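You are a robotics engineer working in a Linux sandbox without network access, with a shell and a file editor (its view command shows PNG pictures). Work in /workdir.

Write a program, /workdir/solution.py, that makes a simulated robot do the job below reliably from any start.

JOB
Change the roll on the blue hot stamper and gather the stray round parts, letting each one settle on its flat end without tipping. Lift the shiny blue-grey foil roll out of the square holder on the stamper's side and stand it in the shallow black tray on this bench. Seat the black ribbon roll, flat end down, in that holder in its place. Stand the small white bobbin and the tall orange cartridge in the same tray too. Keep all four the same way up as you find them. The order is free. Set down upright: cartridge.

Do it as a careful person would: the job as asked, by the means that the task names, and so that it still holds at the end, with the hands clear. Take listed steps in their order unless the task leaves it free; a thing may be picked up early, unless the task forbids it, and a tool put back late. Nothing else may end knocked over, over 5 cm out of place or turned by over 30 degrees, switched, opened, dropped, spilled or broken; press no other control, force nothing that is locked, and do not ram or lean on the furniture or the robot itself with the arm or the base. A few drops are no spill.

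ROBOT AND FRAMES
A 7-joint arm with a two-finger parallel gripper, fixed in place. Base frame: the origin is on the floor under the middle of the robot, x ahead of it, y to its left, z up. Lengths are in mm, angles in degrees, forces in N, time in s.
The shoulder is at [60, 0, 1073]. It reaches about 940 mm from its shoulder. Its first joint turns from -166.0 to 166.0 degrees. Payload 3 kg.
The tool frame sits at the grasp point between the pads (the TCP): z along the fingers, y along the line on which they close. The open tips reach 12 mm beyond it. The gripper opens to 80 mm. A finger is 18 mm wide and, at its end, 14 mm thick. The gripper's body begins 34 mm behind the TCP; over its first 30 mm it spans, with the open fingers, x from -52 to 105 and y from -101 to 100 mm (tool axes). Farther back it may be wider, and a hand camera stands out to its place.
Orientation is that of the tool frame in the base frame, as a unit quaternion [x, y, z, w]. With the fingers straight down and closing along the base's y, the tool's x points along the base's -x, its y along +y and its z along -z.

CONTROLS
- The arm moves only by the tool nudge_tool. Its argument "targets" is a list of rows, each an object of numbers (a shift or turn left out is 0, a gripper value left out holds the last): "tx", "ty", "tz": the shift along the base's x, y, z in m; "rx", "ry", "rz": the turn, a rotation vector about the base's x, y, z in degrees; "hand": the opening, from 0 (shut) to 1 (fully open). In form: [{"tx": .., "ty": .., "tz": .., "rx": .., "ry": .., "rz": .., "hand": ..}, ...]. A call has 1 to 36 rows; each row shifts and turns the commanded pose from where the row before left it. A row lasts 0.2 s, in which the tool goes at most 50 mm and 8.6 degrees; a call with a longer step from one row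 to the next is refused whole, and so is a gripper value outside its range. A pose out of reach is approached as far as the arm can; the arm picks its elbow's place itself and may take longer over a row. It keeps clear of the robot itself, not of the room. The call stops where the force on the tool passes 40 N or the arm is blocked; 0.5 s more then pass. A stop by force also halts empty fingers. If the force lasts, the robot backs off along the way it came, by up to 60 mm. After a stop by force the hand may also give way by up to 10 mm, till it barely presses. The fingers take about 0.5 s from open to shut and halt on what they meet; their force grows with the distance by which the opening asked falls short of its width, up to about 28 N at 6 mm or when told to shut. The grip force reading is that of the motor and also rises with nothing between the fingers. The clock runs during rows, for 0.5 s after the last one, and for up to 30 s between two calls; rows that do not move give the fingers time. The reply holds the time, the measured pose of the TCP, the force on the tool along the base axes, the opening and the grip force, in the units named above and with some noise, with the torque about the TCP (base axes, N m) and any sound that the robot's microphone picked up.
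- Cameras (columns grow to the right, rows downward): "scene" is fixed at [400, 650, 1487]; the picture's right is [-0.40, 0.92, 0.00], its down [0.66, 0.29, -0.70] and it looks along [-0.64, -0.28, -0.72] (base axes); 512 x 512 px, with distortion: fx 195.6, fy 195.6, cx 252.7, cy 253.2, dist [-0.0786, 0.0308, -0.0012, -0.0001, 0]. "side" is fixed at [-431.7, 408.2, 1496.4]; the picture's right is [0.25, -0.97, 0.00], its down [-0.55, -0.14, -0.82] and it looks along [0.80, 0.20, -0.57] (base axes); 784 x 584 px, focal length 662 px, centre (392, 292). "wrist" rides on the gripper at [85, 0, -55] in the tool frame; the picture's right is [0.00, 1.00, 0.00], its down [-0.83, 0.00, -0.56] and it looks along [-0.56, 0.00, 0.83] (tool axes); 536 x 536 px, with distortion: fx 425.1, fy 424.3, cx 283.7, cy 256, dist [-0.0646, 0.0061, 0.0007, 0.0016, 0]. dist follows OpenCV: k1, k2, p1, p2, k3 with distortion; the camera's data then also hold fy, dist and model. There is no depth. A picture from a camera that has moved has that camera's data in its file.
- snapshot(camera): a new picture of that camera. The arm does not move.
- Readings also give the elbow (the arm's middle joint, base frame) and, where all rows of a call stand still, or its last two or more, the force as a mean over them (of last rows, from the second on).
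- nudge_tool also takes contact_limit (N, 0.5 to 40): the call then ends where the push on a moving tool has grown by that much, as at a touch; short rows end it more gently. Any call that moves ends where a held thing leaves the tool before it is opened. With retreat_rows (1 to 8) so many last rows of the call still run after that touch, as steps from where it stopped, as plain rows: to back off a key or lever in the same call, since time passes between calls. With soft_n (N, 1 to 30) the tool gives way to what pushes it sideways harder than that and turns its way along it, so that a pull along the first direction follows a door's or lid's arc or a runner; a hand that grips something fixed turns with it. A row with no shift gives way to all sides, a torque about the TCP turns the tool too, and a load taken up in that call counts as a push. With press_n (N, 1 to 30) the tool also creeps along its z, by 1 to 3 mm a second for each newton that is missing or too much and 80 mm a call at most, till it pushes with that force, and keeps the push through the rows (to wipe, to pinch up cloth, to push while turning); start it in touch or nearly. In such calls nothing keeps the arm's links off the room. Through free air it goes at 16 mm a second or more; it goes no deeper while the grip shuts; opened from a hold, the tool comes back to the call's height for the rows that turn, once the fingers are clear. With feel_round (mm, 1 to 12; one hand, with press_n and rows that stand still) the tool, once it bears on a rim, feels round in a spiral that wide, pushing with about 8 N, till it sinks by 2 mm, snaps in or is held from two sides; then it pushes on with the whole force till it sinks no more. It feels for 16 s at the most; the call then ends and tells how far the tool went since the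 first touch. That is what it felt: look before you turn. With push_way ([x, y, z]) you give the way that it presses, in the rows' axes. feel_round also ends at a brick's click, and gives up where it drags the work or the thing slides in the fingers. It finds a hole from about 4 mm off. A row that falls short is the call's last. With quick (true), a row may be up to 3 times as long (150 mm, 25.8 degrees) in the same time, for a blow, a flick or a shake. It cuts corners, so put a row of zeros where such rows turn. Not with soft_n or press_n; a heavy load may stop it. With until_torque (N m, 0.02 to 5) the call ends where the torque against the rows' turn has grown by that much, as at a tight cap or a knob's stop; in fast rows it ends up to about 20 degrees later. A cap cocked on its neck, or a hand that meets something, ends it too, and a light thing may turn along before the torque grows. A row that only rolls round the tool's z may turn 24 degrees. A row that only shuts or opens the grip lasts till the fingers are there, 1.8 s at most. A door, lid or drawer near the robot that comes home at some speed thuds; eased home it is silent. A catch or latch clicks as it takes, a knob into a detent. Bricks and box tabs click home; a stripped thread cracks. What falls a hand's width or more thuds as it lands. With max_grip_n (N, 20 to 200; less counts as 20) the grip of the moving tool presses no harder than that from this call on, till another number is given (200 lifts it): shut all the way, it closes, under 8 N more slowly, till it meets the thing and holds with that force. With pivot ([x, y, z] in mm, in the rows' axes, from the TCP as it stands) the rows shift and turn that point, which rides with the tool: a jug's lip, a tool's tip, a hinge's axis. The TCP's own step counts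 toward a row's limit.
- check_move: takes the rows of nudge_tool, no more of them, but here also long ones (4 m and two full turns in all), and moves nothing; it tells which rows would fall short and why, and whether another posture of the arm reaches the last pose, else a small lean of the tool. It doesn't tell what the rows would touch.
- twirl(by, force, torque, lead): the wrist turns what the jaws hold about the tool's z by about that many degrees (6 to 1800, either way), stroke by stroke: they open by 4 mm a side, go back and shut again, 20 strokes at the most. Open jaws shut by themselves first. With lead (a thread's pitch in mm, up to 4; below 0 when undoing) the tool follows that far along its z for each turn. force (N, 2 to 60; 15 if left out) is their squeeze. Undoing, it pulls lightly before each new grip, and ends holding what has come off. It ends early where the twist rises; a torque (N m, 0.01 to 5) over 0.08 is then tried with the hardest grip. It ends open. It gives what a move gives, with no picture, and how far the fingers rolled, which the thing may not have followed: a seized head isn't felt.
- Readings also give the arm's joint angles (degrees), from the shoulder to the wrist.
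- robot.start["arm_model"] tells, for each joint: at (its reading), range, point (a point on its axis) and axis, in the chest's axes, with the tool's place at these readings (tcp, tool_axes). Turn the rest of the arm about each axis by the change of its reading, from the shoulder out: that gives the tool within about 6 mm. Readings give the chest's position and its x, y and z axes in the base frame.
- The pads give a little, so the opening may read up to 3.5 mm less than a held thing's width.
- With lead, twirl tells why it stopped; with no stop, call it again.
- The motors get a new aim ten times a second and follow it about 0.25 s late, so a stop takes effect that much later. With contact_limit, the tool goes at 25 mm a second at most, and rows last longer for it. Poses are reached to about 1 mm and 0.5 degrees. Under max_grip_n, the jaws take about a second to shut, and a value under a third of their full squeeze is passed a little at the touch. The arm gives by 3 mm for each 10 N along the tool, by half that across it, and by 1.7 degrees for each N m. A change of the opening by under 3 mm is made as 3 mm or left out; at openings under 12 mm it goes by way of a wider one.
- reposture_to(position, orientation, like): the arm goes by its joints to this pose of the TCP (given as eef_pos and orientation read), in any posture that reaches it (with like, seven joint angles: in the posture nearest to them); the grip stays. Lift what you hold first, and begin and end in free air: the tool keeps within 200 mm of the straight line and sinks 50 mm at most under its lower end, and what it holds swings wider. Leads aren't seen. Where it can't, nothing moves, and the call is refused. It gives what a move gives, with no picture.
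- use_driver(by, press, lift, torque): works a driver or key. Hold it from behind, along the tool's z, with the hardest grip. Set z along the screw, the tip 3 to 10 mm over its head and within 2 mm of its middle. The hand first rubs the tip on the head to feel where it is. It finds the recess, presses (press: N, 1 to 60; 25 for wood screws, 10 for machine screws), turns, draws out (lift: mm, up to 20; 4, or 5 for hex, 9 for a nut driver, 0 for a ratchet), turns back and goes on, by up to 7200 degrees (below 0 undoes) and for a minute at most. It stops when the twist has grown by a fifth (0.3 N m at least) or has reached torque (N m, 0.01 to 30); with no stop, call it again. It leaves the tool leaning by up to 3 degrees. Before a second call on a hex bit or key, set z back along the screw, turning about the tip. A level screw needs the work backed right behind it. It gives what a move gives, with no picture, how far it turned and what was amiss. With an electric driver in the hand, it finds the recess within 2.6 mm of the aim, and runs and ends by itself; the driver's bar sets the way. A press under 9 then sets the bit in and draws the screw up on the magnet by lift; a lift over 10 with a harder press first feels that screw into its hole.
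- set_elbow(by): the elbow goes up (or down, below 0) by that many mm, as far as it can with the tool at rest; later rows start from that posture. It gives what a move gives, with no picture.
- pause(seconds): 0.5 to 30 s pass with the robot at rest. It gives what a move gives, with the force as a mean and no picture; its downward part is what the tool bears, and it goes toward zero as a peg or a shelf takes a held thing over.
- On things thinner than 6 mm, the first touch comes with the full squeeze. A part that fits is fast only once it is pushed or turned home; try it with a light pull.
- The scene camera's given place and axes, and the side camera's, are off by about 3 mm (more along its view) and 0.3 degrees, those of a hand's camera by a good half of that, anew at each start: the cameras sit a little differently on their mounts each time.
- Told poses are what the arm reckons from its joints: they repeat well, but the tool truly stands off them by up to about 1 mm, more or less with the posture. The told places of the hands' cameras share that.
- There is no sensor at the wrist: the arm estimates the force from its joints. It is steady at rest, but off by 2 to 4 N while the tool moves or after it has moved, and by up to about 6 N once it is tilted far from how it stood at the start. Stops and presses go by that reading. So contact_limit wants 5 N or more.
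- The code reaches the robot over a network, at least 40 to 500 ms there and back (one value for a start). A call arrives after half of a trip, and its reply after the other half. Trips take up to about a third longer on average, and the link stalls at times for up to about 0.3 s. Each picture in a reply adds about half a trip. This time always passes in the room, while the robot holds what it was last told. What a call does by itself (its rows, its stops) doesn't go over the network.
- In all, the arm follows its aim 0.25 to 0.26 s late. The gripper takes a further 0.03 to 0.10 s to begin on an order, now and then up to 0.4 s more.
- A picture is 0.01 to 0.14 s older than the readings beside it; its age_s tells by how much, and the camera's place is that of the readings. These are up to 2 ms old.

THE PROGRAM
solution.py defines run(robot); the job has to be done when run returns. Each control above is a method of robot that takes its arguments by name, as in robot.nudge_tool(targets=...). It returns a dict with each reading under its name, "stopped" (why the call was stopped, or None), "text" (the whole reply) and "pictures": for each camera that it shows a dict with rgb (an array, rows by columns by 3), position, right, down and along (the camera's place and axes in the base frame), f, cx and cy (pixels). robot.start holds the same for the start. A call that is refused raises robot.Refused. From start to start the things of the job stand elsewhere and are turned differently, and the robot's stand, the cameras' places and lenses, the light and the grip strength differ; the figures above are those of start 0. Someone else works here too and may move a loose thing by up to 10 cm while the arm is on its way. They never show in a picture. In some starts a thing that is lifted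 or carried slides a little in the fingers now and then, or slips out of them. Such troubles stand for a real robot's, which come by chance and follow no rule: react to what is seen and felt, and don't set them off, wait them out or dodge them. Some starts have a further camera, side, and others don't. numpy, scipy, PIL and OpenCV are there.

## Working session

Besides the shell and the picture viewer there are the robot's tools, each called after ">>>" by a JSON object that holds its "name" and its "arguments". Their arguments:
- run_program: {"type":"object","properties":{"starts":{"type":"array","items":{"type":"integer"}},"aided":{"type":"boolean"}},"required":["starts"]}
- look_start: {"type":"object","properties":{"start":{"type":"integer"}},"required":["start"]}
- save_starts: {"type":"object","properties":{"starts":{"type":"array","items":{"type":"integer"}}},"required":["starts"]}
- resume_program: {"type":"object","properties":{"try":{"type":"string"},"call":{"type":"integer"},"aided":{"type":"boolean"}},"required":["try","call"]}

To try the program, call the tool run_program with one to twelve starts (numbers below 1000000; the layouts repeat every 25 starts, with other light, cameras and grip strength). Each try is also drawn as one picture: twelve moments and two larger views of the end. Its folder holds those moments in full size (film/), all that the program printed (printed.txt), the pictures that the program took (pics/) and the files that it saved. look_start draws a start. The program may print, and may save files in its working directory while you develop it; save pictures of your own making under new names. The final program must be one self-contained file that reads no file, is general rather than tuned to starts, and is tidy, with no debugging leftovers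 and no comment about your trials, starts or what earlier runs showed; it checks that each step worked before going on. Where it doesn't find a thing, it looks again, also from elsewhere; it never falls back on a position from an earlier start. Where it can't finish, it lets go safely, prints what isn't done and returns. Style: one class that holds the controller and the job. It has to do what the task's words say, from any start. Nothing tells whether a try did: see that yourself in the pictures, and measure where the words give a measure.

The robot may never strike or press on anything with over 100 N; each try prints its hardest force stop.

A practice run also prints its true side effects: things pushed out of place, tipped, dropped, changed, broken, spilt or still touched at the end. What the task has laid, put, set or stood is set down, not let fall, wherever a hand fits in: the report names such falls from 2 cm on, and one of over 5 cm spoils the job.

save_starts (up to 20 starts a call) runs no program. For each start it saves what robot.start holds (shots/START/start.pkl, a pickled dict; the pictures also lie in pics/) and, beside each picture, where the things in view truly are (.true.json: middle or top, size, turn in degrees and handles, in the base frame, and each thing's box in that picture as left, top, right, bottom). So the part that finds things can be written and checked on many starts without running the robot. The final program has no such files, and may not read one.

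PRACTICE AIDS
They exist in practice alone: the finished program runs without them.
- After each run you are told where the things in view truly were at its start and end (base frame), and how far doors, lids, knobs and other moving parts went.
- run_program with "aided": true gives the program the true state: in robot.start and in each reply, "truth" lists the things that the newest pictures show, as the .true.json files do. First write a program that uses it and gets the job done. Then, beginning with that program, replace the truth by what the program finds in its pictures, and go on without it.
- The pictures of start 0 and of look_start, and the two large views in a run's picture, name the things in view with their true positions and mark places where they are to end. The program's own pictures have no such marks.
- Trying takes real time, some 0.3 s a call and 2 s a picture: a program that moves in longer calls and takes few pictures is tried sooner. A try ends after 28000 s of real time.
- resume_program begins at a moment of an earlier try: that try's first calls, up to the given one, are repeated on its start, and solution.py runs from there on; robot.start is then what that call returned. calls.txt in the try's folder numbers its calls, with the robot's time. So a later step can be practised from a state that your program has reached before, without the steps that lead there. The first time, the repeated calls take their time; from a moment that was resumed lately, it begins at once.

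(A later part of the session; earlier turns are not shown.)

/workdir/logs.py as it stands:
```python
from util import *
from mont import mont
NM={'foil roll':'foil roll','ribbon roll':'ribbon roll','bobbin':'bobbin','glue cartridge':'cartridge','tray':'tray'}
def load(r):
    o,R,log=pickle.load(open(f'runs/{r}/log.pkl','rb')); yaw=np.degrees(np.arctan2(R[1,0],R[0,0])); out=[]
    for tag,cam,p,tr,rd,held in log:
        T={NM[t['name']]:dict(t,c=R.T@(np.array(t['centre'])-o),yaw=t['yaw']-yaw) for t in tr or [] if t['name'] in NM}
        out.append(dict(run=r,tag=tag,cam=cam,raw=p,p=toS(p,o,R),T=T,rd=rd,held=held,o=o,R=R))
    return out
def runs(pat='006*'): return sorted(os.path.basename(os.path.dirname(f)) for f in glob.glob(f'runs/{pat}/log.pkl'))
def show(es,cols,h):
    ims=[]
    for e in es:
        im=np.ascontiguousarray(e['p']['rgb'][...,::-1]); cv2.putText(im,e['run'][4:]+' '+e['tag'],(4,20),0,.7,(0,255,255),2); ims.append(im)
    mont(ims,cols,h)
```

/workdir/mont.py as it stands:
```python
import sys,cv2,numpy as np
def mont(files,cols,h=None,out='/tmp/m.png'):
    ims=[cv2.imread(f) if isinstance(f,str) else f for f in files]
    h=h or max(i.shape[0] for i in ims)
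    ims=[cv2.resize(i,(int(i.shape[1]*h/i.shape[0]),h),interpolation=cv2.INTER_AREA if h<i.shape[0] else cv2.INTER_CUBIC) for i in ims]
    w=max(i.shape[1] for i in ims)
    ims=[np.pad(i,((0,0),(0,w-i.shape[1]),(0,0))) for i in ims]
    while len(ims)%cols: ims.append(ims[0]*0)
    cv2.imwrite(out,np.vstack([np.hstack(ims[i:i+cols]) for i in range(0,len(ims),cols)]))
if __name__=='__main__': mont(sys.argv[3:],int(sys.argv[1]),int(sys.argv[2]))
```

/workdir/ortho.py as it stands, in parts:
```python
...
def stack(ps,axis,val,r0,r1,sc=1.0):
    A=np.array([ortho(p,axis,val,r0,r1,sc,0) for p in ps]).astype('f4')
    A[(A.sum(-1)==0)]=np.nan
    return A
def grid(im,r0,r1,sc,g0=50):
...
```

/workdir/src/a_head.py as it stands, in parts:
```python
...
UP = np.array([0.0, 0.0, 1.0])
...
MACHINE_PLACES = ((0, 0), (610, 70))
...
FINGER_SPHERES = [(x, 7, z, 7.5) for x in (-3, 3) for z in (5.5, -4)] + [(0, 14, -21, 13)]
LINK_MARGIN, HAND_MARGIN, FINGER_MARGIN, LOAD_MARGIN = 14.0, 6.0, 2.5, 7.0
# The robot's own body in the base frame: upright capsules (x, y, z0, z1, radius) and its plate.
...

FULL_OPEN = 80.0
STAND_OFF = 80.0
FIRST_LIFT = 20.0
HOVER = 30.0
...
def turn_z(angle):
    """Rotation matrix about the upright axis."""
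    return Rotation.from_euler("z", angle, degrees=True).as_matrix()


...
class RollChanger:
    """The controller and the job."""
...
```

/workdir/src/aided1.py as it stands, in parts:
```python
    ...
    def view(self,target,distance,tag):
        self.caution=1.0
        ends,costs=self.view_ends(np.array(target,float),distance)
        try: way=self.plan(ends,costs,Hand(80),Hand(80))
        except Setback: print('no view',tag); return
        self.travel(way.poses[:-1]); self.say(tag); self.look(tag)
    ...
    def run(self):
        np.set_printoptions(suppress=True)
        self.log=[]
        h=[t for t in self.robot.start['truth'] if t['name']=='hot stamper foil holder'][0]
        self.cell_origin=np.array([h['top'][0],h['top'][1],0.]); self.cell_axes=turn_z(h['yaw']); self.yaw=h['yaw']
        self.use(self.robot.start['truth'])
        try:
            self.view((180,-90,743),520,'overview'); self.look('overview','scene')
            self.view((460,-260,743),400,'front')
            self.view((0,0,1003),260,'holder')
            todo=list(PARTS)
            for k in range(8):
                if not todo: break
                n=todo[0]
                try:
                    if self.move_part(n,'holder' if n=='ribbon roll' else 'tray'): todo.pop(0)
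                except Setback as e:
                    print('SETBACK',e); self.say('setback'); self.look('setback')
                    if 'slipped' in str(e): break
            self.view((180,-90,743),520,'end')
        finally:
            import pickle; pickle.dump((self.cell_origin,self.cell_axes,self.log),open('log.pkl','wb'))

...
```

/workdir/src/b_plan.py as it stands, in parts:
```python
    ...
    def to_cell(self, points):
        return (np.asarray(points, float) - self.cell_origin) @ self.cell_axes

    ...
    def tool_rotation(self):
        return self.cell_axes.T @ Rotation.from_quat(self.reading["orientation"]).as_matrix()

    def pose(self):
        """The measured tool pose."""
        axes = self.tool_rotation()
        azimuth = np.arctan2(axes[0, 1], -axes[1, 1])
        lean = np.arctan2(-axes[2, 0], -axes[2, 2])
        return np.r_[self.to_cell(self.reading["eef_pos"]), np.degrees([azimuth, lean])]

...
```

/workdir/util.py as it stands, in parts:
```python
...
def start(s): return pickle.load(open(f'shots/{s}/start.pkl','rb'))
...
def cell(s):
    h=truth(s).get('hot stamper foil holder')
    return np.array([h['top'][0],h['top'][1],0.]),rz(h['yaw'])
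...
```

View /tmp/m.png

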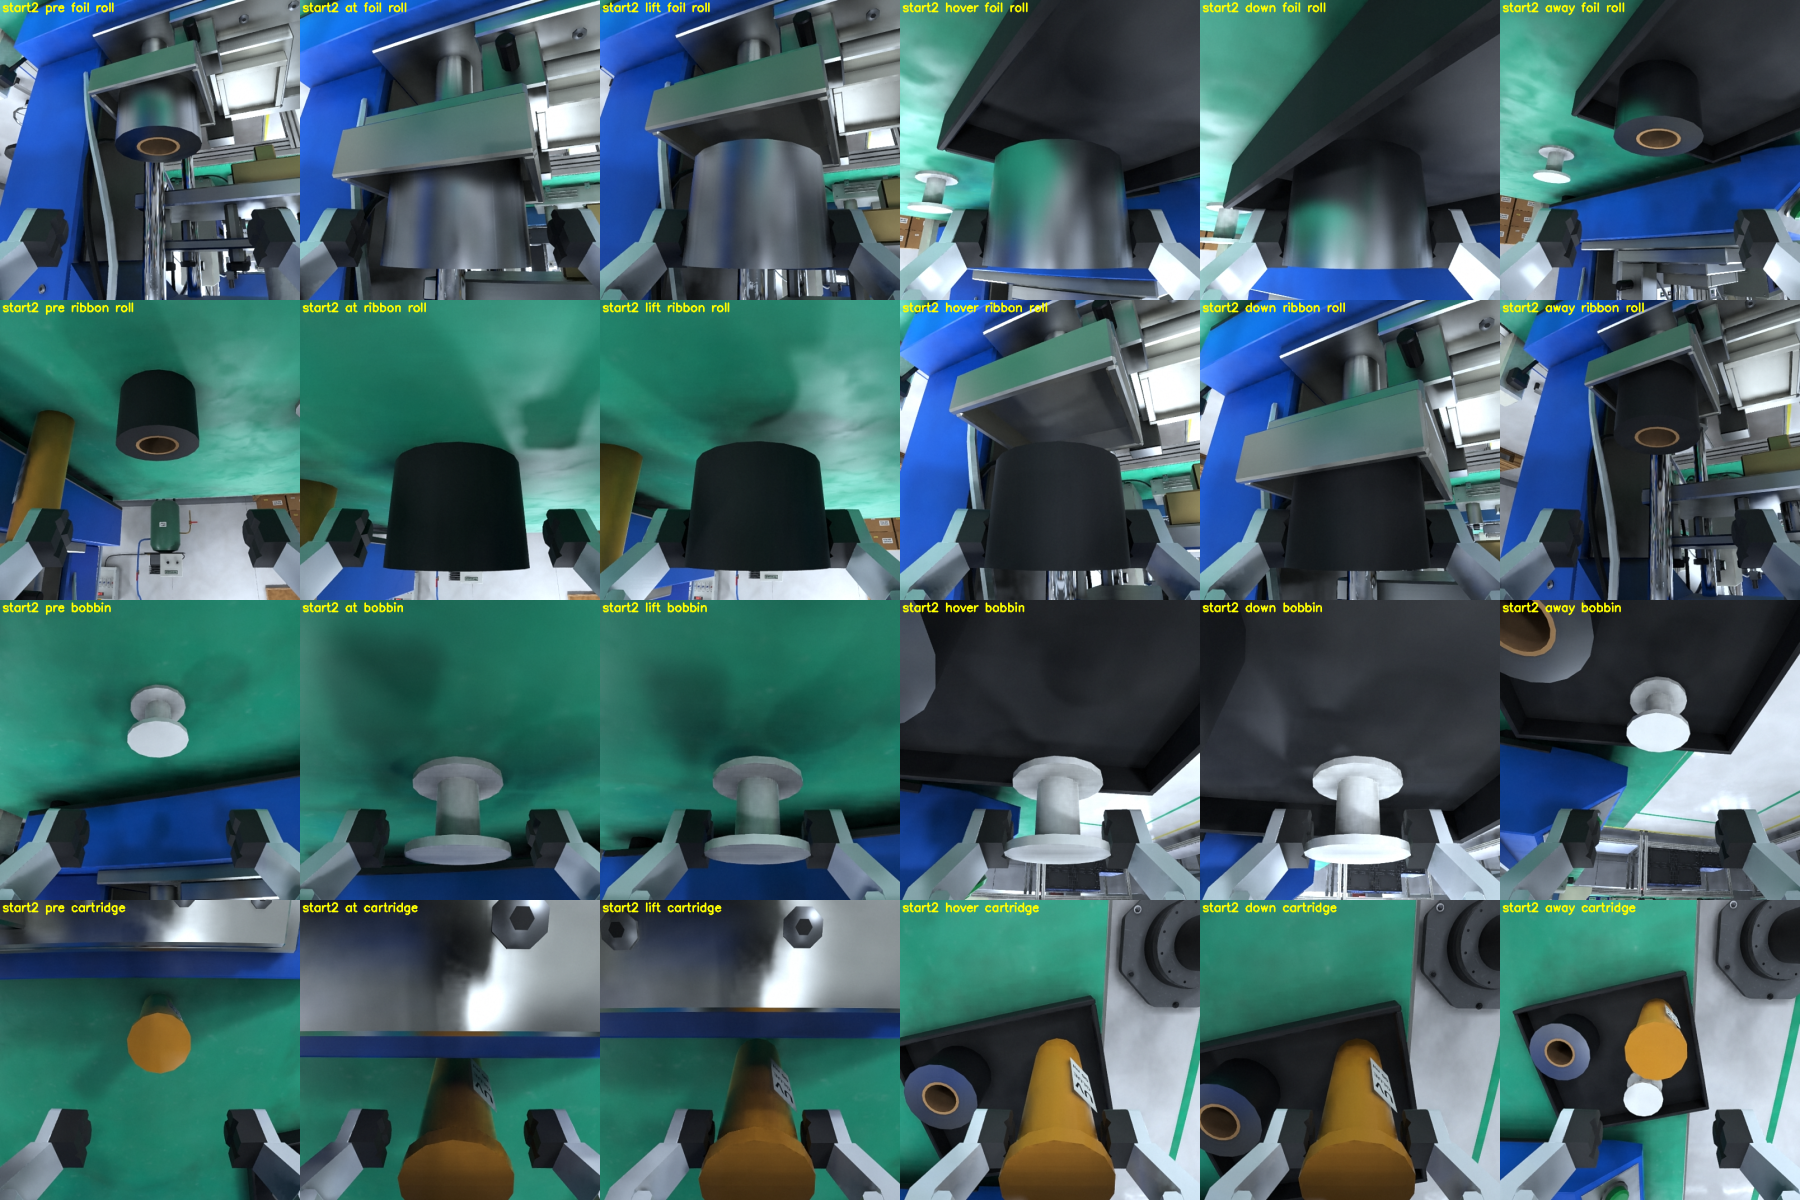

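```bash
cd /workdir; python3 - <<'E'
from mont import mont
ss=[2,3,4,7,9,12,15,18,21,24]
mont([f'shots/{s}/pics/000_{c}.png' for g in (ss[:5],ss[5:]) for c in ('scene','wrist') for s in g],5,320)
E
```

```text
(no output)
```

View /tmp/m.png

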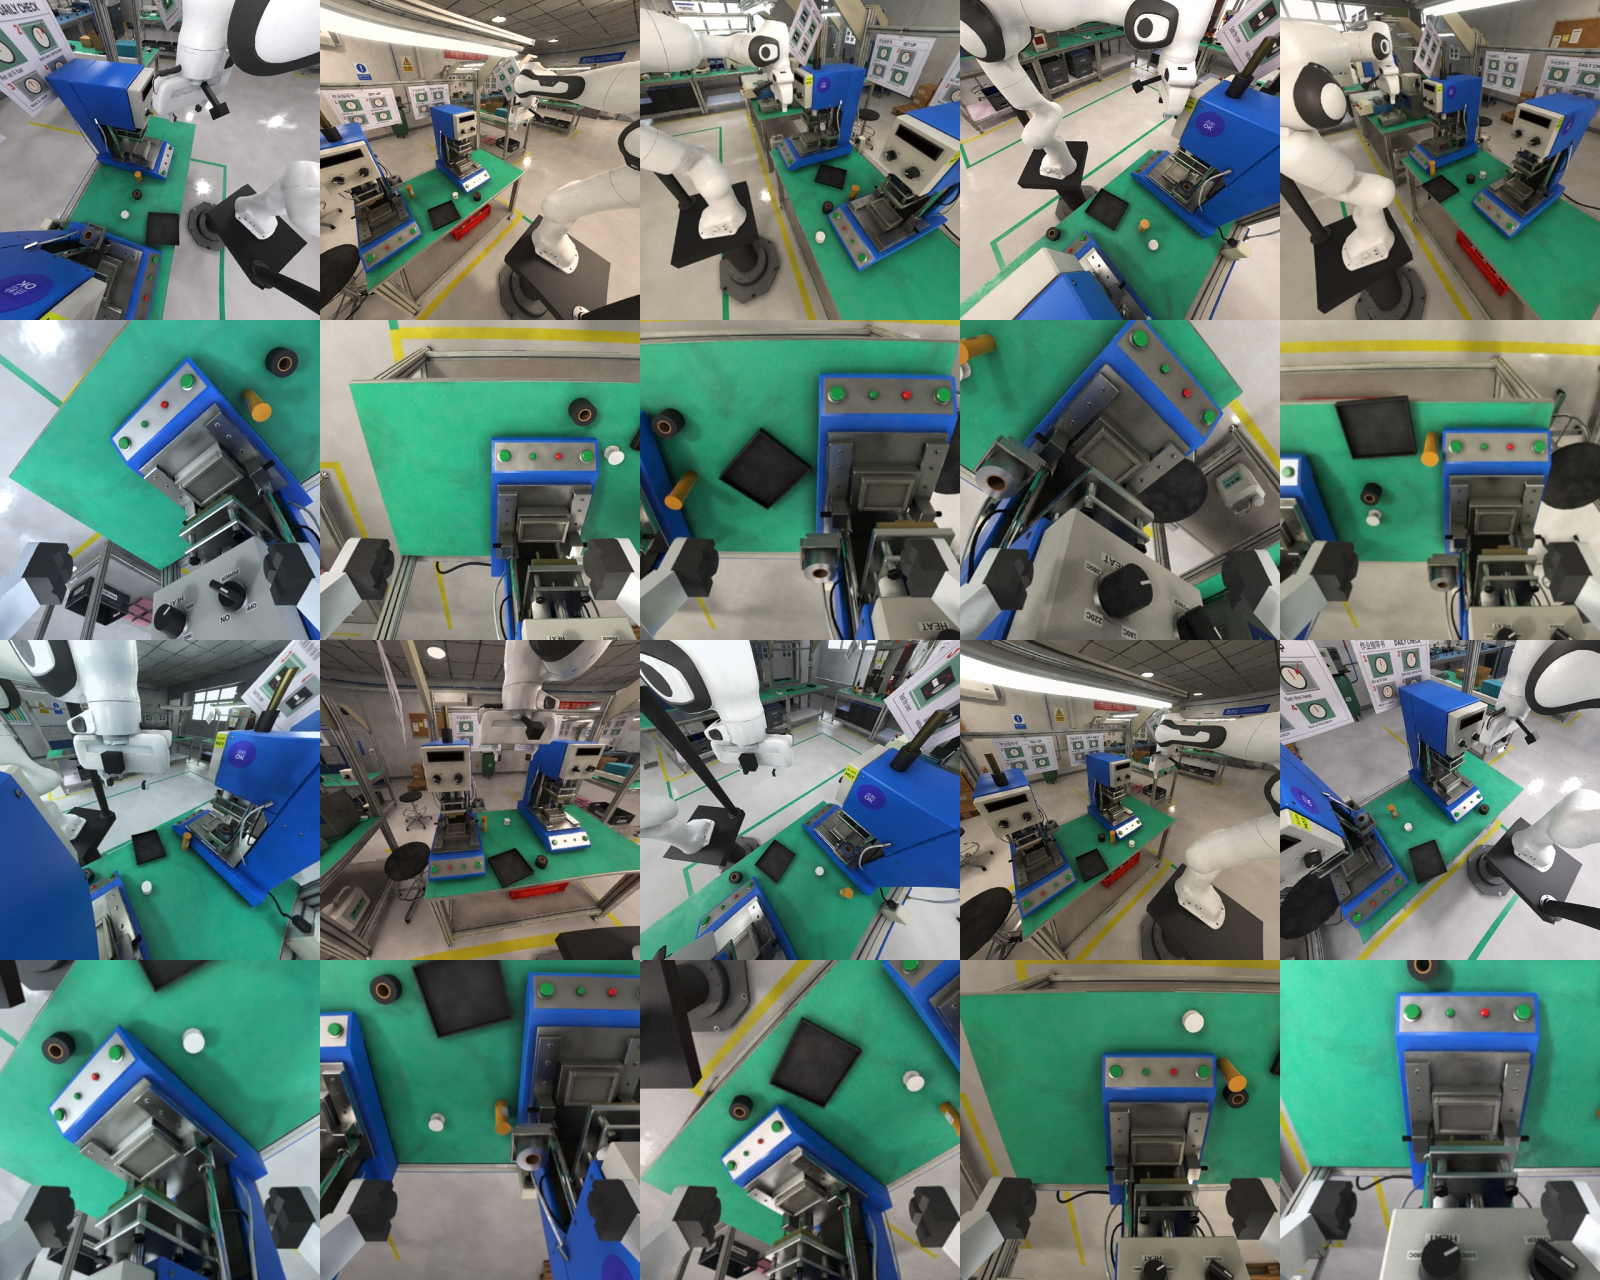

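```bash
cd /workdir; python3 - <<'E'
from util import *
from mont import mont
ims=[]
for s in (2,9,15):
    im=start(s)['pictures']['wrist']['rgb'][...,::-1]
    for x0 in (0,376):
        c=cv2.resize(im[350:536,x0:x0+160],None,fx=3,fy=3,interpolation=cv2.INTER_CUBIC)
        c=(255*(c/255.)**0.6).astype('u1')
        for g in range(0,160,20): cv2.putText(c,str(x0+g),(g*3,10),0,.35,(0,0,255)); cv2.line(c,(g*3,12),(g*3,18),(0,0,255))
        for g in range(360,536,20): cv2.putText(c,str(g),(8,(g-350)*3),0,.35,(0,0,255)); cv2.line(c,(0,(g-350)*3),(6,(g-350)*3),(0,0,255))
        ims.append(c)
mont(ims[:4],4)
p=start(2)['pictures']['wrist']; print({k:v for k,v in p.items() if k!='rgb'}, start(2)['eef_pos'],start(2)['orientation'])
E
```

```text
{'position': array([ 350.1,  287.5, 1313.9]), 'right': array([ 1.0e-04,  1.0e+00, -2.5e-03]), 'down': array([0.8275, 0.0014, 0.5616]), 'along': array([ 0.5616, -0.0021, -0.8275]), 'f': 425.1, 'cx': 283.7, 'cy': 256.0, 'fy': 424.3, 'dist': array([-0.0646,  0.0061,  0.0007,  0.0016,  0.    ]), 'model': 'radial', 'age_s': 0.029} [435.8, 287.1, 1258.7] [0.0, 1.0, -0.001, 0.0]
```

View /tmp/m.png

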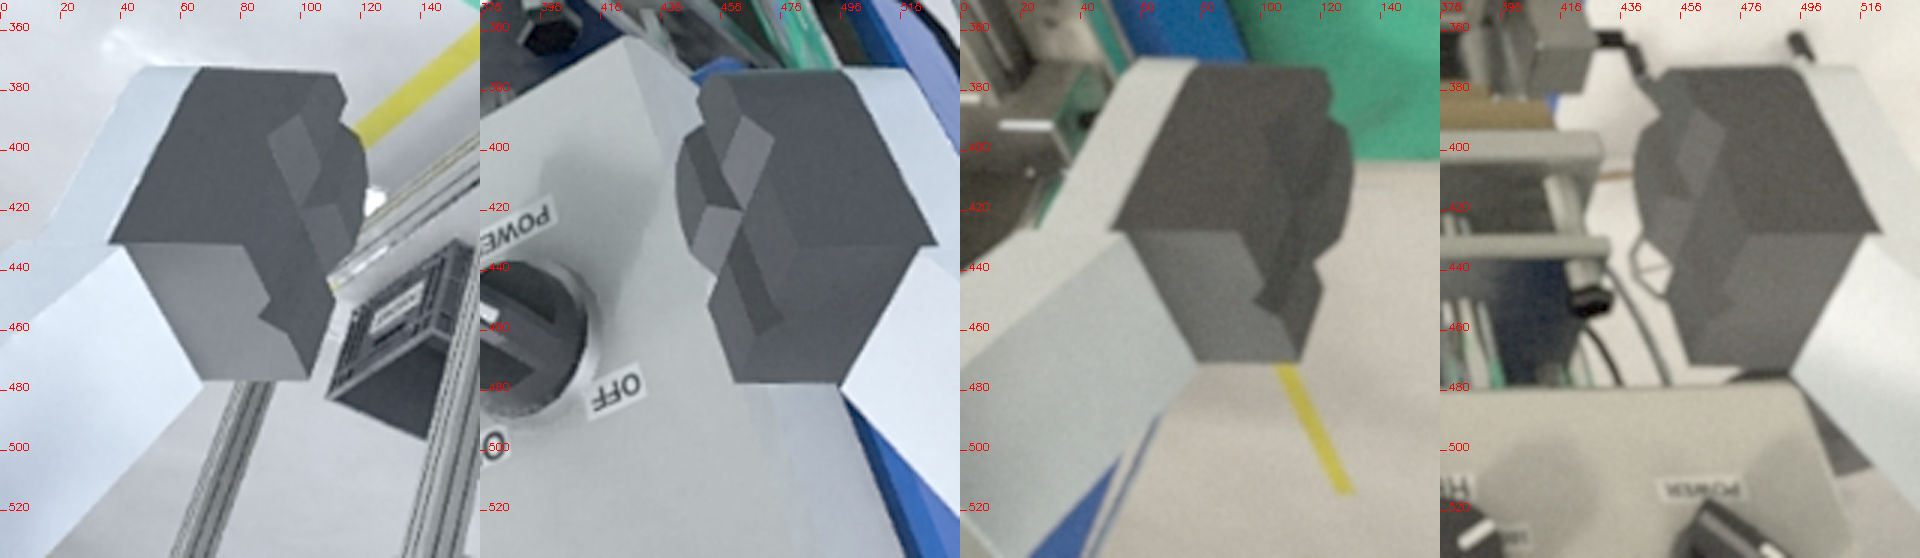

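```bash
cd /workdir; cat > src/d_see.py <<'E'

    # ------------------------------------------------------------------ pictures

    @staticmethod
    def edge_maps(rgb):
        """Thin edges, as vectors at twice the angle of their normals, at several blurs."""
        tones = cv2.cvtColor(np.sqrt(rgb.astype(np.float32) / 255), cv2.COLOR_RGB2YCrCb)
        tones = cv2.GaussianBlur(tones * np.float32((1, 1.5, 1.5)), (0, 0), 1.1)
        gx, gy = (cv2.Sobel(tones, cv2.CV_32F, *order, scale=1 / 8) for order in ((1, 0), (0, 1)))
        vectors = np.stack([(gx * gx - gy * gy).sum(-1), 2 * (gx * gy).sum(-1)], -1)
        power = np.linalg.norm(vectors, axis=-1)
        angle = np.arctan2(vectors[..., 1], vectors[..., 0]) / 2
        rows, columns = np.indices(power.shape, np.float32)
        crest = np.ones(power.shape, bool)
        for side in (1, -1):
            crest &= power >= cv2.remap(power, columns + side * np.cos(angle),
                                        rows + side * np.sin(angle), cv2.INTER_LINEAR)
        floor = 8 * np.quantile(power, 0.4) + 2e-5
        vectors *= (crest / (power + floor))[..., None]
        return [cv2.GaussianBlur(vectors, (0, 0), blur) * (2.5 * blur) for blur in BLURS]

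    @staticmethod
    def colour_maps(rgb):
        """Where the picture has each of the colours that matter."""
        smooth = cv2.GaussianBlur(rgb, (0, 0), 0.8).astype(np.float32) / 255
        hue, saturation, value = cv2.split(cv2.cvtColor(smooth, cv2.COLOR_RGB2HSV))
        masks = {
            "green": (abs(hue - 155) < 25) & (saturation > 0.3) & (value > 0.12),
            "blue": (abs(hue - 220) < 20) & (saturation > 0.55) & (value > 0.12),
            "orange": (abs(hue - 40) < 22) & (saturation > 0.55) & (value > 0.15),
            "tan": (abs(hue - 30) < 22) & (saturation > 0.2) & (value > 0.15),
            "white": (saturation < 0.25) & (value > 0.35),
            "black": value * (1 + saturation) < 0.42,
        }
        return {colour: mask.astype(np.float32) for colour, mask in masks.items()}

    def make_view(self, picture, camera):
        eye = np.array(picture["position"], float)
        axes = np.array([picture["right"], picture["down"], picture["along"]], float).T
        if camera == "wrist":
            eye, axes = eye + axes @ self.camera_shift, axes @ self.camera_turn
        lens = picture.get("dist")
        return View(eye, axes, np.array([picture["f"], picture.get("fy", picture["f"])]),
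                    np.array([picture["cx"], picture["cy"]]),
                    np.zeros(5) if lens is None else np.array(lens, float),
                    self.edge_maps(picture["rgb"]), self.colour_maps(picture["rgb"]),
                    self.reading if camera == "wrist" else None)

    def snapshot(self, camera="wrist"):
        return self.make_view(self.robot.snapshot(camera=camera)["pictures"][camera], camera)

    def project(self, view, points):
        """Pixels of points; those behind the camera land far outside the picture."""
        local = ((points - self.to_cell(view.eye)) @ (self.cell_axes.T @ view.axes)).astype(np.float32)
        depth = np.maximum(local[..., 2], 1)
        x, y = local[..., 0] / depth, local[..., 1] / depth
        k1, k2, p1, p2, k3 = view.lens.tolist()
        r2 = np.minimum(x * x + y * y, 4)
        gain = 1 + r2 * (k1 + r2 * (k2 + r2 * k3))
        bent = np.stack([x * gain + 2 * p1 * x * y + p2 * (r2 + 2 * x * x),
                         y * gain + 2 * p2 * x * y + p1 * (r2 + 2 * y * y)], -1)
        return np.where(r2[..., None] < 4, bent * view.focal + view.centre, -99).astype(np.float32)

    @staticmethod
    def lookup(image, pixels):
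        """The picture's values at a two-dimensional array of pixels; zero outside it."""
        return cv2.remap(image, pixels, None, cv2.INTER_LINEAR)

    def edge_match(self, view, points, tangents, blur):
        """How well edges run through points along their tangents, from about -1 to 1.

        blur is the tolerance in mm.
        """
        pixels = self.project(view, points)
        dx, dy = np.moveaxis(self.project(view, points + tangents) - pixels, -1, 0)
        distance = np.linalg.norm(points.reshape(-1, 3)[::7] - self.to_cell(view.eye), axis=-1)
        wanted = blur * view.focal[0] / np.median(distance)
        found = self.lookup(view.edges[np.argmin(np.abs(np.log(wanted / np.array(BLURS))))], pixels)
        match = (found[..., 0] * (dy * dy - dx * dx) - found[..., 1] * 2 * dx * dy)
        return np.clip(match / (dx * dx + dy * dy + 1e-9), -0.5, 1.2)

    def climb(self, score, start, spread, blur):
        """The parameters near start with the best score, searched from coarse to fine."""
        best, spread = np.array(start, float), np.array(spread, float)
        for stage, size in enumerate(0.6 ** np.arange(9)):
            count = 100 * len(best) * (1 if stage else 3)
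            trials = best + size * spread * self.random.uniform(-1, 1, (count, len(best)))
            trials[0] = best
            order = np.argsort(-score(trials, blur * size))
            best = trials[order[:1 + min(stage, 5)]].mean(0)
        return best
E
python3 - <<'E'
a=open('/workdir/src/a_head.py').read()
a=a.replace('''
FULL_OPEN = 80.0
''','''# A picture: its camera's place and axes in the base frame, its lens, its edges and colours, and
# the readings beside it if it is the hand camera's.
View = namedtuple("View", "eye axes focal centre lens edges colours reading")
BLURS = (1.0, 2.0, 4.0, 8.0)

FULL_OPEN = 80.0
''')
open('/workdir/src/a_head.py','w').write(a)
E
cat > dev.py <<'E'
import sys,time
from logs import *
PARTSRC=sorted(glob.glob('src/[a-z]_*.py'))
exec(compile(''.join(open(f).read() for f in PARTSRC),'sol','exec'))
np.set_printoptions(suppress=True,precision=1,linewidth=170)
class Rb: pass
_field=[]
def mk(s,true=True):
    r=Rb(); r.start=start(s)
    if _field: RollChanger.distance_field=lambda s:_field[0]
    c=RollChanger(r); _field[:]=[c.field]
    if true: c.cell_origin,c.cell_axes=cell(s)
    return c
def edgeim(v,rgb):
    m=np.clip(np.linalg.norm(v.edges[0],axis=-1),0,1)[...,None]
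    return (rgb[...,::-1]*0.35*(1-m)+255*m).astype('u1')
COL=dict(green=(0,160,0),blue=(255,0,0),tan=(90,130,170),orange=(0,140,255),white=(255,255,255),black=(0,0,0))
def colim(v):
    im=np.full(v.edges[0].shape[:2]+(3,),(150,0,150),'u1')
    for k in ('black','green','blue','white','tan','orange'): im[v.colours[k]>.5]=COL[k]
    return im
E
python3 - <<'E'
from dev import *
c=mk(0); ims=[[],[],[]]
for r,tag in (('006_start20','overview'),('006_start24','overview'),('006_start3','pre foil roll'),('006_start4','away bobbin'),('006_start7','hover ribbon roll')):
    e=[e for e in load(r) if e['tag']==tag][0]; t=time.time(); v=c.make_view(e['raw'],'wrist'); print(time.time()-t)
    ims[0].append(e['raw']['rgb'][...,::-1]); ims[1].append(edgeim(v,e['raw']['rgb'])); ims[2].append(colim(v))
mont(sum(ims,[]),5,380)
E
```

```text
0.062009334564208984
0.048857688903808594
0.0557255744934082
0.05330491065979004
0.05337643623352051
```

View /tmp/m.png

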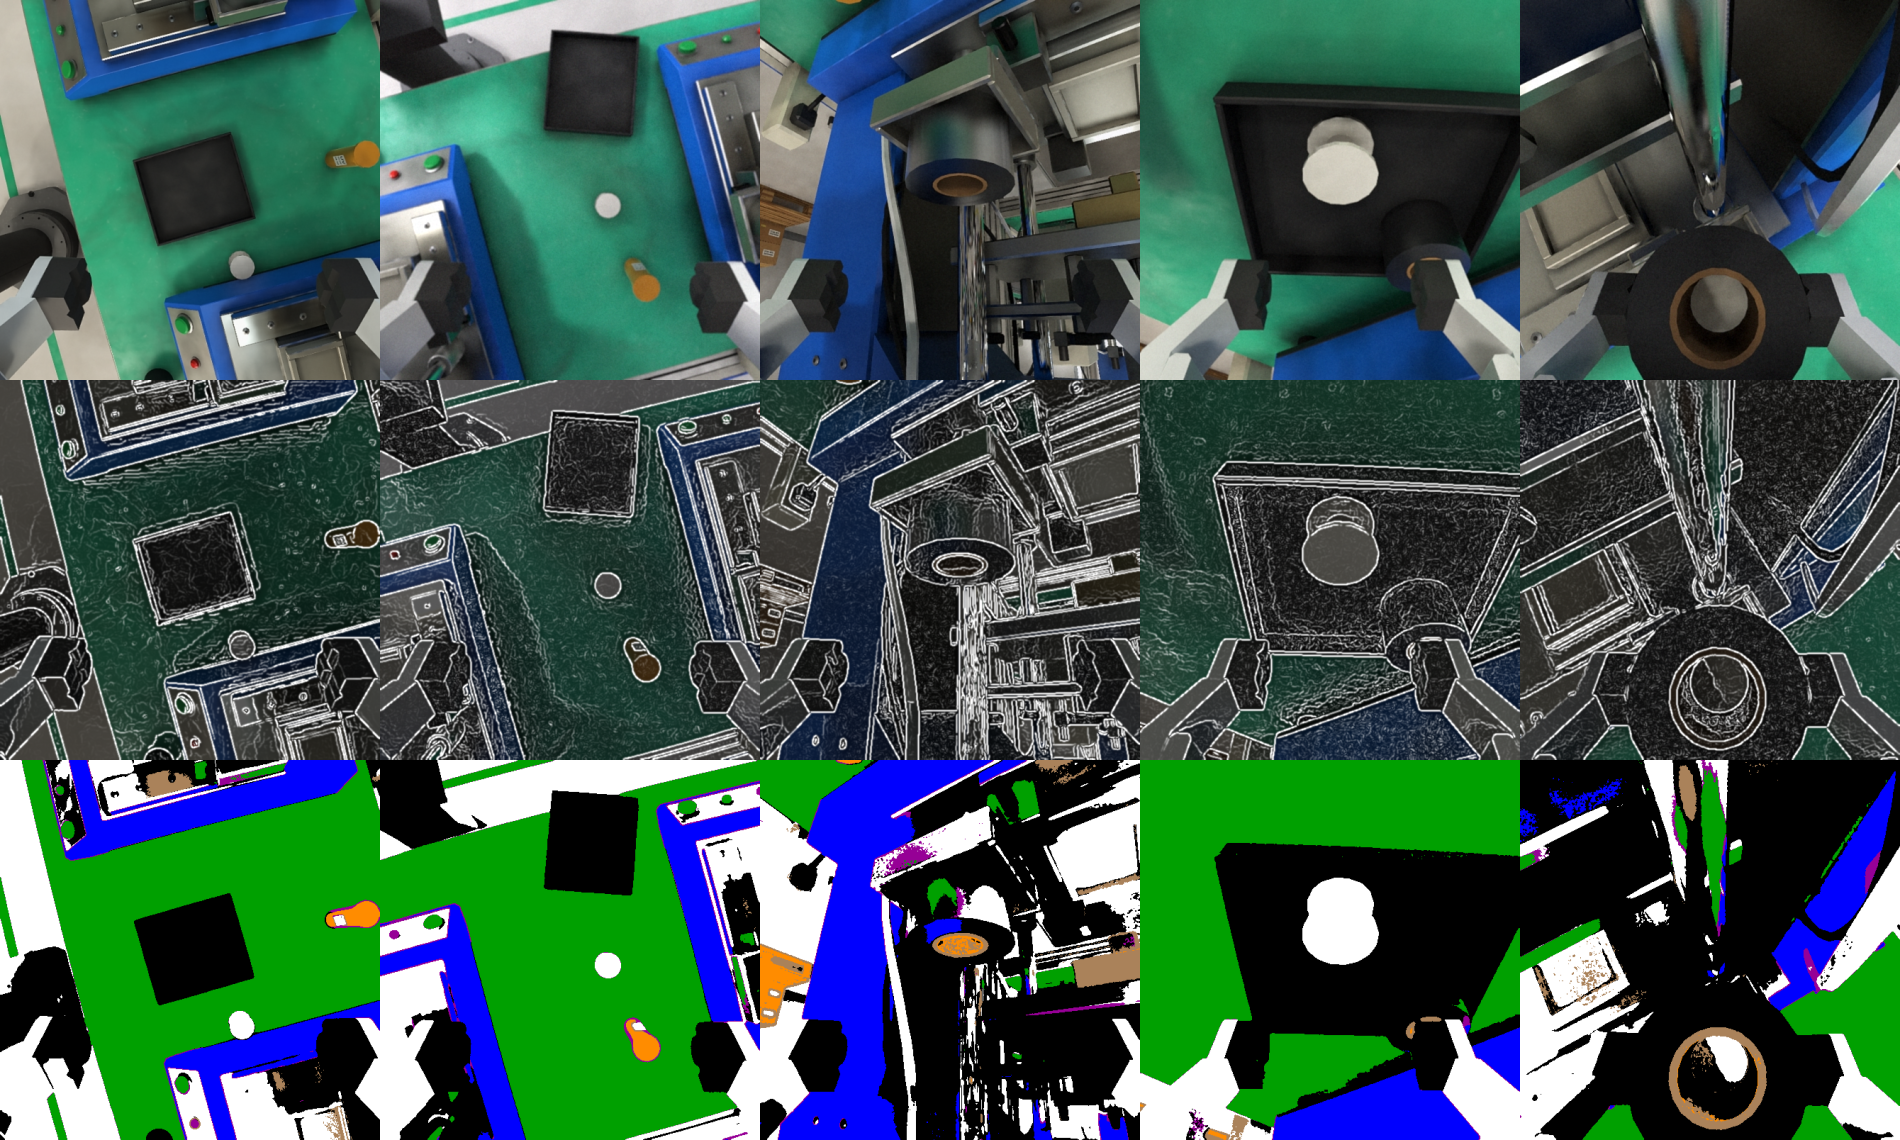

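```bash
cd /workdir; sed -i 's/floor = 8 \* np.quantile(power, 0.4) + 2e-5/floor = 25 * np.quantile(power, 0.4) + 4e-5/' src/d_see.py
cat > seams.py <<'E'
from dev import *
C=[]
for s in range(40):
    c=mk(s); v=c.make_view(start(s)['pictures']['wrist'],'wrist'); C.append((c,v._replace(colours=None)))
c,v=C[2]; Rt=c.tool_rotation(); tcp=c.pose()[:3]
p=toS(toS(start(2)['pictures']['wrist'],*cell(2)),tcp,Rt)
print(hit(p,[(66,374),(38,430),(497,374),(527,430)],0,9)); print(hit(p,[(41,433),(67,477),(522,433),(496,478)],2,-8.5))
print(hit(p,[(66,373),(110,374),(497,374),(452,374)],0,9), hit(p,[(68,477),(103,477),(495,478),(462,478)],2,-8.5))
def pts(g):
    t=np.linspace(.1,.9,14)[:,None]; P=[];T=[]
    for a,b in (((9,g[0],12),(9,g[1],-8)),((8,g[2],-8.5),(-9,g[3],-8.5)),((9,41,g[4]),(9,52,g[4])),((g[5],42,-8.5),(g[5],49,-8.5))):
        for sg in (1,-1):
            a_,b_=np.array(a)*(1,sg,1),np.array(b)*(1,sg,1); P.append(a_+(b_-a_)*t); T.append(np.tile((b_-a_)/np.linalg.norm(b_-a_),(14,1)))
    return np.concatenate(P),np.concatenate(T)
def sc(c,v,g,tr,blur):
    P,T=pts(g); Rt=c.tool_rotation(); A=c.cell_axes.T@v.axes; eye=c.to_cell(v.eye)
    L=(c.pose()[:3]+P@Rt.T-eye)@A; TL=T@Rt.T@A
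    Rr=Rotation.from_euler('z',tr[:,3:],degrees=True).as_matrix()
    return c.edge_match(v,eye+((L-tr[:,None,:3])@Rr)@A.T,(TL@Rr)@A.T,blur).mean(1)
g=np.array([49.,49,49,49,12,-9]); g[:]=eval(sys.argv[1])
for it in range(4):
    X=np.array([c.climb(lambda tr,b:sc(c,v,g,tr,b),np.zeros(4),(5,5,6,.5),1.5) for c,v in C])
    Q=np.array([sc(c,v,g,x[None],.2)[0] for (c,v),x in zip(C,X)]); print(X.mean(0).round(2).tolist(),X.std(0).round(2).tolist(),Q.min().round(2),Q.mean().round(2))
    Y=X-X.mean(0)*(0,1,1,0)
    g=optimize.minimize(lambda g:-np.mean([sc(c,v,g,y[None],.5)[0] for (c,v),y in zip(C,Y)]),g,method='Powell',options=dict(xtol=.02,ftol=1e-4),bounds=[(x-1.5,x+1.5) for x in g]).x; print(g.round(2).tolist())
E
OMP_NUM_THREADS=1 python3 seams.py "[49,49,49,49,12,-9]"
```

```text
[[  9.  -50.3   9. ]
 [  9.  -50.1  -5.7]
 [  9.   49.5   9.2]
 [  9.   49.8  -5.5]]
[[ 12.3 -47.   -8.5]
 [ -4.1 -46.9  -8.5]
 [ 12.7  46.2  -8.5]
 [ -4.1  46.1  -8.5]]
[[  9.  -50.4   9.3]
 [  9.  -39.9   9.3]
 [  9.   49.5   9.2]
 [  9.   38.9   9.4]] [[ -4.1 -46.7  -8.5]
 [ -3.6 -38.7  -8.5]
 [ -4.1  45.9  -8.5]
 [ -3.7  38.5  -8.5]]
[-0.06, 1.54, -3.19, -0.07] [0.92, 1.43, 2.37, 0.26] 0.31 0.42
[48.88, 48.98, 47.51, 50.49, 10.5, -8.87]
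[0.03, 1.45, -2.65, -0.02] [1.55, 1.75, 2.41, 0.26] 0.3 0.37
[48.72, 48.85, 46.01, 49.97, 9.01, -9.09]
[-0.04, 1.45, -1.88, 0.01] [1.1, 1.47, 2.4, 0.31] 0.22 0.35
[48.83, 48.98, 45.02, 48.48, 8.52, -9.42]
[-0.02, 0.6, -1.03, -0.06] [1.37, 1.61, 2.35, 0.26] 0.31 0.38
[48.8, 48.95, 43.99, 46.98, 9.62, -7.92]
```

```bash
cd /workdir; sed -i 's/,2,-8.5)/,2,-5.6)/g; s/(((9,g\[0\],12),(9,g\[1\],-8)),((8,g\[2\],-8.5),(-9,g\[3\],-8.5)),((9,41,g\[4\]),(9,52,g\[4\])),((g\[5\],42,-8.5),(g\[5\],49,-8.5)))/(((9,g[0],9),(9,g[1],-5.6)),((8.5,g[2],-5.6),(-9,g[3],-5.6)),((9,41,g[4]),(9,52,g[4])),((g[5],41,-5.6),(g[5],49,-5.6)))/' seams.py; OMP_NUM_THREADS=1 python3 seams.py "[50,50,49.3,49.3,9.3,-9.5]"
```

```text
[[  9.  -50.3   9. ]
 [  9.  -50.1  -5.7]
 [  9.   49.5   9.2]
 [  9.   49.8  -5.5]]
[[  7.8 -49.9  -5.6]
 [ -9.7 -49.9  -5.6]
 [  8.2  49.   -5.6]
 [ -9.7  48.9  -5.6]]
[[  9.  -50.4   9.3]
 [  9.  -39.9   9.3]
 [  9.   49.5   9.2]
 [  9.   38.9   9.4]] [[ -9.7 -49.6  -5.6]
 [ -9.2 -41.2  -5.6]
 [ -9.6  48.7  -5.6]
 [ -9.2  40.9  -5.6]]
[-0.13, -0.49, -1.97, -0.05] [0.95, 1.28, 2.0, 0.2] 0.5 0.74
[48.97, 49.04, 47.99, 48.01, 9.36, -8.41]
[-0.08, -0.0, -0.0, -0.0] [0.92, 1.26, 1.97, 0.18] 0.56 0.73
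[48.98, 49.02, 48.0, 48.02, 9.35, -8.43]
[-0.08, -0.01, -0.01, -0.01] [0.89, 1.27, 1.97, 0.2] 0.58 0.72
[48.98, 49.02, 48.0, 48.03, 9.34, -8.46]
[-0.15, 0.05, 0.01, -0.1] [0.95, 1.27, 1.97, 0.23] 0.5 0.7
[48.99, 49.04, 48.0, 48.02, 9.39, -8.39]
```

```bash
cd /workdir; cat >> src/d_see.py <<'E'

    @staticmethod
    def dashes(segments, count):
        """Points and unit tangents spread over straight segments."""
        first, last = np.array(segments, float).swapaxes(0, 1)
        share = (np.arange(count)[:, None, None] + 0.5) / count
        tangents = (last - first) / np.linalg.norm(last - first, axis=1, keepdims=True)
        return (first + (last - first) * share).reshape(-1, 3), np.tile(tangents, (count, 1))

    def calibrate(self, view):
        """Find how the hand's camera sits on its mount from the seams of the finger pads."""
        seams = np.array(PAD_SEAMS) + (0, self.reading["grip_width"] / 2, 0)
        points, tangents = self.dashes([*seams, *(seams * (1, -1, 1))], 14)
        tool, axes, eye = self.tool_rotation(), self.cell_axes.T @ view.axes, self.to_cell(view.eye)
        points, tangents = (self.pose()[:3] + points @ tool.T - eye) @ axes, tangents @ tool.T @ axes

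        def score(trials, blur):
            back = turn_z(trials[:, 3]) @ axes.T
            return self.edge_match(view, eye + (points - trials[:, None, :3]) @ back,
                                   tangents @ back, blur).mean(1)

        best = self.climb(score, np.zeros(4), (5, 5, 7, 0.4), 1.5)
        if score(best[None], 0.2)[0] < 0.4:
            return False
        self.camera_shift, self.camera_turn = best[:3], turn_z(best[3])
        return True
E
python3 - <<'E'
a=open('/workdir/src/a_head.py').read()
a=a.replace('''    """Rotation matrix about the upright axis."""
    return Rotation.from_euler("z", angle, degrees=True).as_matrix()
''','''    """Rotation matrices about the upright axis."""
    return Rotation.from_rotvec(np.multiply.outer(angle, UP), degrees=True).as_matrix()
''')
a=a.replace('''LINK_MARGIN, HAND''','''# The outline of a finger's dark pad in the tool frame, with y counted from the pad's face.
PAD_SEAMS = (((9, 9, 9), (9, 9, -5.6)), ((8.5, 8, -5.6), (-9, 8, -5.6)),
             ((9, 1, 9.35), (9, 12, 9.35)), ((-8.45, 1, -5.6), (-8.45, 9, -5.6)))
LINK_MARGIN, HAND''')
open('/workdir/src/a_head.py','w').write(a)
E
cat >> dev.py <<'E'
def calib(c):
    c.reading=c.robot.start; c.camera_shift,c.camera_turn=np.zeros(3),np.eye(3)
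    return c.calibrate(c.make_view(c.robot.start['pictures']['wrist'],'wrist'))
def runviews(r,tags=None):
    s=int(r.split('start')[1]); c=mk(s); calib(c)
    for e in load(r):
        if e['cam']=='wrist' and (tags is None or e['tag'].split()[0] in tags):
            c.reading=e['rd']; c.held=e['held']; yield c,c.make_view(e['raw'],'wrist'),e
def startviews(ss):
    for s in ss:
        c=mk(s); calib(c); yield c,c.make_view(c.robot.start['pictures']['wrist'],'wrist'),None
E
cat > heat.py <<'E'
from dev import *
import itertools
from ortho import grid
V=itertools.chain(startviews(range(25)),*[runviews(r,('overview','front','holder','end')) for r in runs()])
y=np.arange(-340,-150,.5); z=np.arange(870,730,-.5); x=np.arange(-70,20,.5)
def acc(H,c,v,P,t):
    sh=P.shape; P=P.reshape(sh[0],-1,3); px=c.project(v,P); ok=((px>3)&(px<532)).all(-1)
    H[0]+=(c.edge_match(v,P,np.array(t,float),.5)*ok).reshape(sh[:-1]).sum(-1); H[1]+=ok.reshape(sh[:-1]).sum(-1)
A=np.zeros((2,len(z),len(y))); B=np.zeros((2,2,len(z),len(x)))
for c,v,e in V:
    for ox,oy in MACHINE_PLACES:
        Z,Y,X=np.meshgrid(z,y+oy,np.linspace(-200,-50,5)+ox,indexing='ij'); acc(A,c,v,np.stack([X,Y,Z],-1),(1,0,0))
        for k,xx in enumerate((x,-250-x)):
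            Z,X,Y=np.meshgrid(z,xx+ox,np.linspace(-170,0,5)+oy,indexing='ij'); acc(B[k],c,v,np.stack([X,Y,Z],-1),(0,1,0))
ims=[]
for H,u in ((A,y),(B[0],x),(B[1],x)):
    m=H[0]/(H[1]+5); pk=(m==ndimage.maximum_filter(m,7))&(m>.3)
    print(sorted([(float(u[j]),float(z[i]),round(float(m[i,j]),2)) for i,j in zip(*np.nonzero(pk))],key=lambda t:-t[2])[:14])
    im=cv2.resize((np.clip(m,0,1)*255).astype('u1'),None,fx=2,fy=2); ims.append(grid(np.dstack([im]*3),(int(u[0]),int(u[-1])),(730,870),4,20))
cv2.imwrite('/tmp/m.png',np.hstack(ims))
E
OMP_NUM_THREADS=1 python3 heat.py
```

```text
[(-267.0, 786.0, 0.55), (-214.0, 829.0, 0.54), (-185.0, 842.5, 0.53), (-272.0, 770.5, 0.51)]
[(-14.5, 843.5, 0.43), (0.5, 830.0, 0.41), (-17.5, 862.0, 0.37), (0.5, 768.0, 0.33)]
[(-10.0, 853.0, 0.39), (-12.0, 849.0, 0.38), (-15.0, 843.5, 0.38), (0.0, 830.5, 0.38), (3.5, 773.0, 0.34), (0.0, 766.0, 0.34), (12.5, 797.0, 0.31), (9.0, 788.5, 0.31)]
```

View /tmp/m.png

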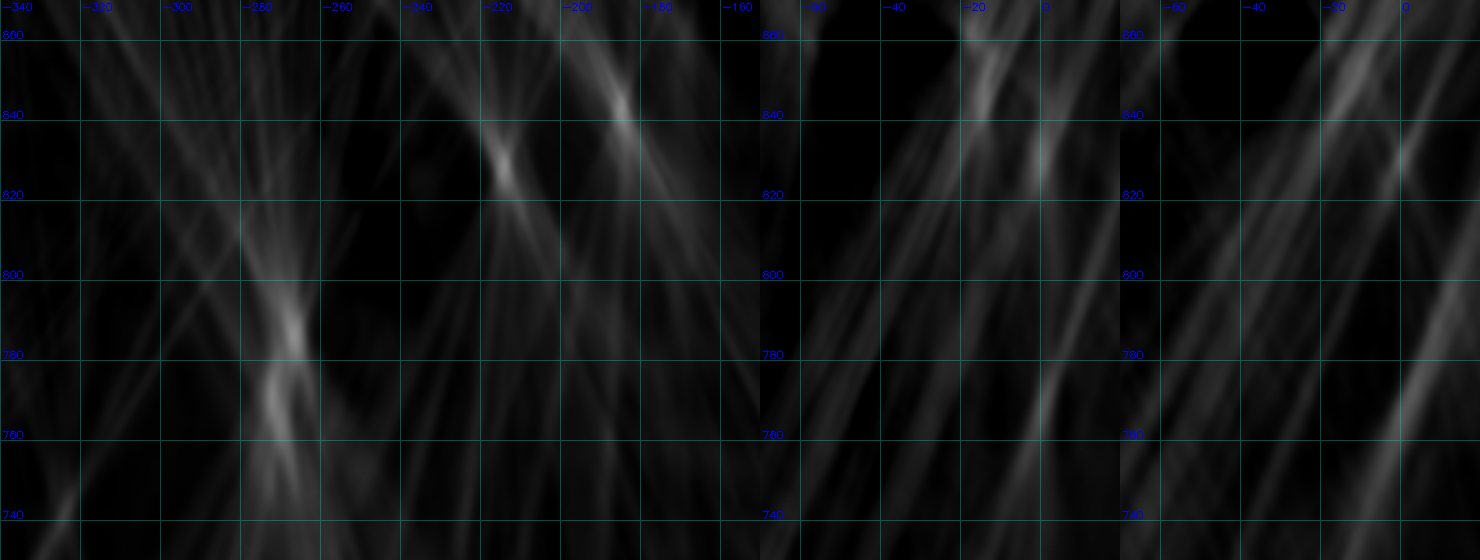

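```bash
cd /workdir; cat > heat2.py <<'E'
from dev import *
import itertools
V=itertools.chain(startviews(range(25)),*[runviews(r,('overview','front','holder','end')) for r in runs()])
x=np.arange(-260,10,.5); H=np.zeros((2,len(x))); y=np.arange(-335,-315,.5); G=np.zeros((2,len(y)))
def acc(H,c,v,P,t):
    px=c.project(v,P); ok=((px>3)&(px<532)).all(-1)
    H[0]+=(c.edge_match(v,P,np.array(t,float),.5)*ok).sum(-1); H[1]+=ok.sum(-1)
a,b=np.array([0,-267,786.]),np.array([0,-214,829.]); t=(b-a)/np.linalg.norm(b-a)
xr=np.arange(915,950,.5); R_=np.zeros((2,len(xr))); xl=np.arange(-280,-250,.5); L_=np.zeros((2,len(xl)))
for c,v,e in V:
    for ox,oy in MACHINE_PLACES:
        acc(H,c,v,(a+(b-a)*np.linspace(.1,.9,6)[:,None])[None]+x[:,None,None]*[1,0,0]+[ox,oy,0],t)
    acc(G,c,v,np.linspace(-200,900,30)[None,:,None]*[1,0,0]+y[:,None,None]*[0,1,0]+[0,0,743],(1,0,0))
    for HH,u in ((R_,xr),(L_,xl)): acc(HH,c,v,np.linspace(-300,0,10)[None,:,None]*[0,1,0]+u[:,None,None]*[1,0,0]+[0,0,743],(0,1,0))
for H,u in ((H,x),(G,y),(R_,xr),(L_,xl)):
    m=H[0]/(H[1]+5); pk=(m==ndimage.maximum_filter(m,5))&(m>.2); print([(float(u[i]),round(float(m[i]),2)) for i in np.flatnonzero(pk)])
E
OMP_NUM_THREADS=1 python3 heat2.py
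```

```text
[(-250.5, 0.52), (-243.0, 0.62), (-7.5, 0.56), (0.0, 0.37)]
[(-324.0, 0.54)]
[(931.0, 0.46)]
[]
```

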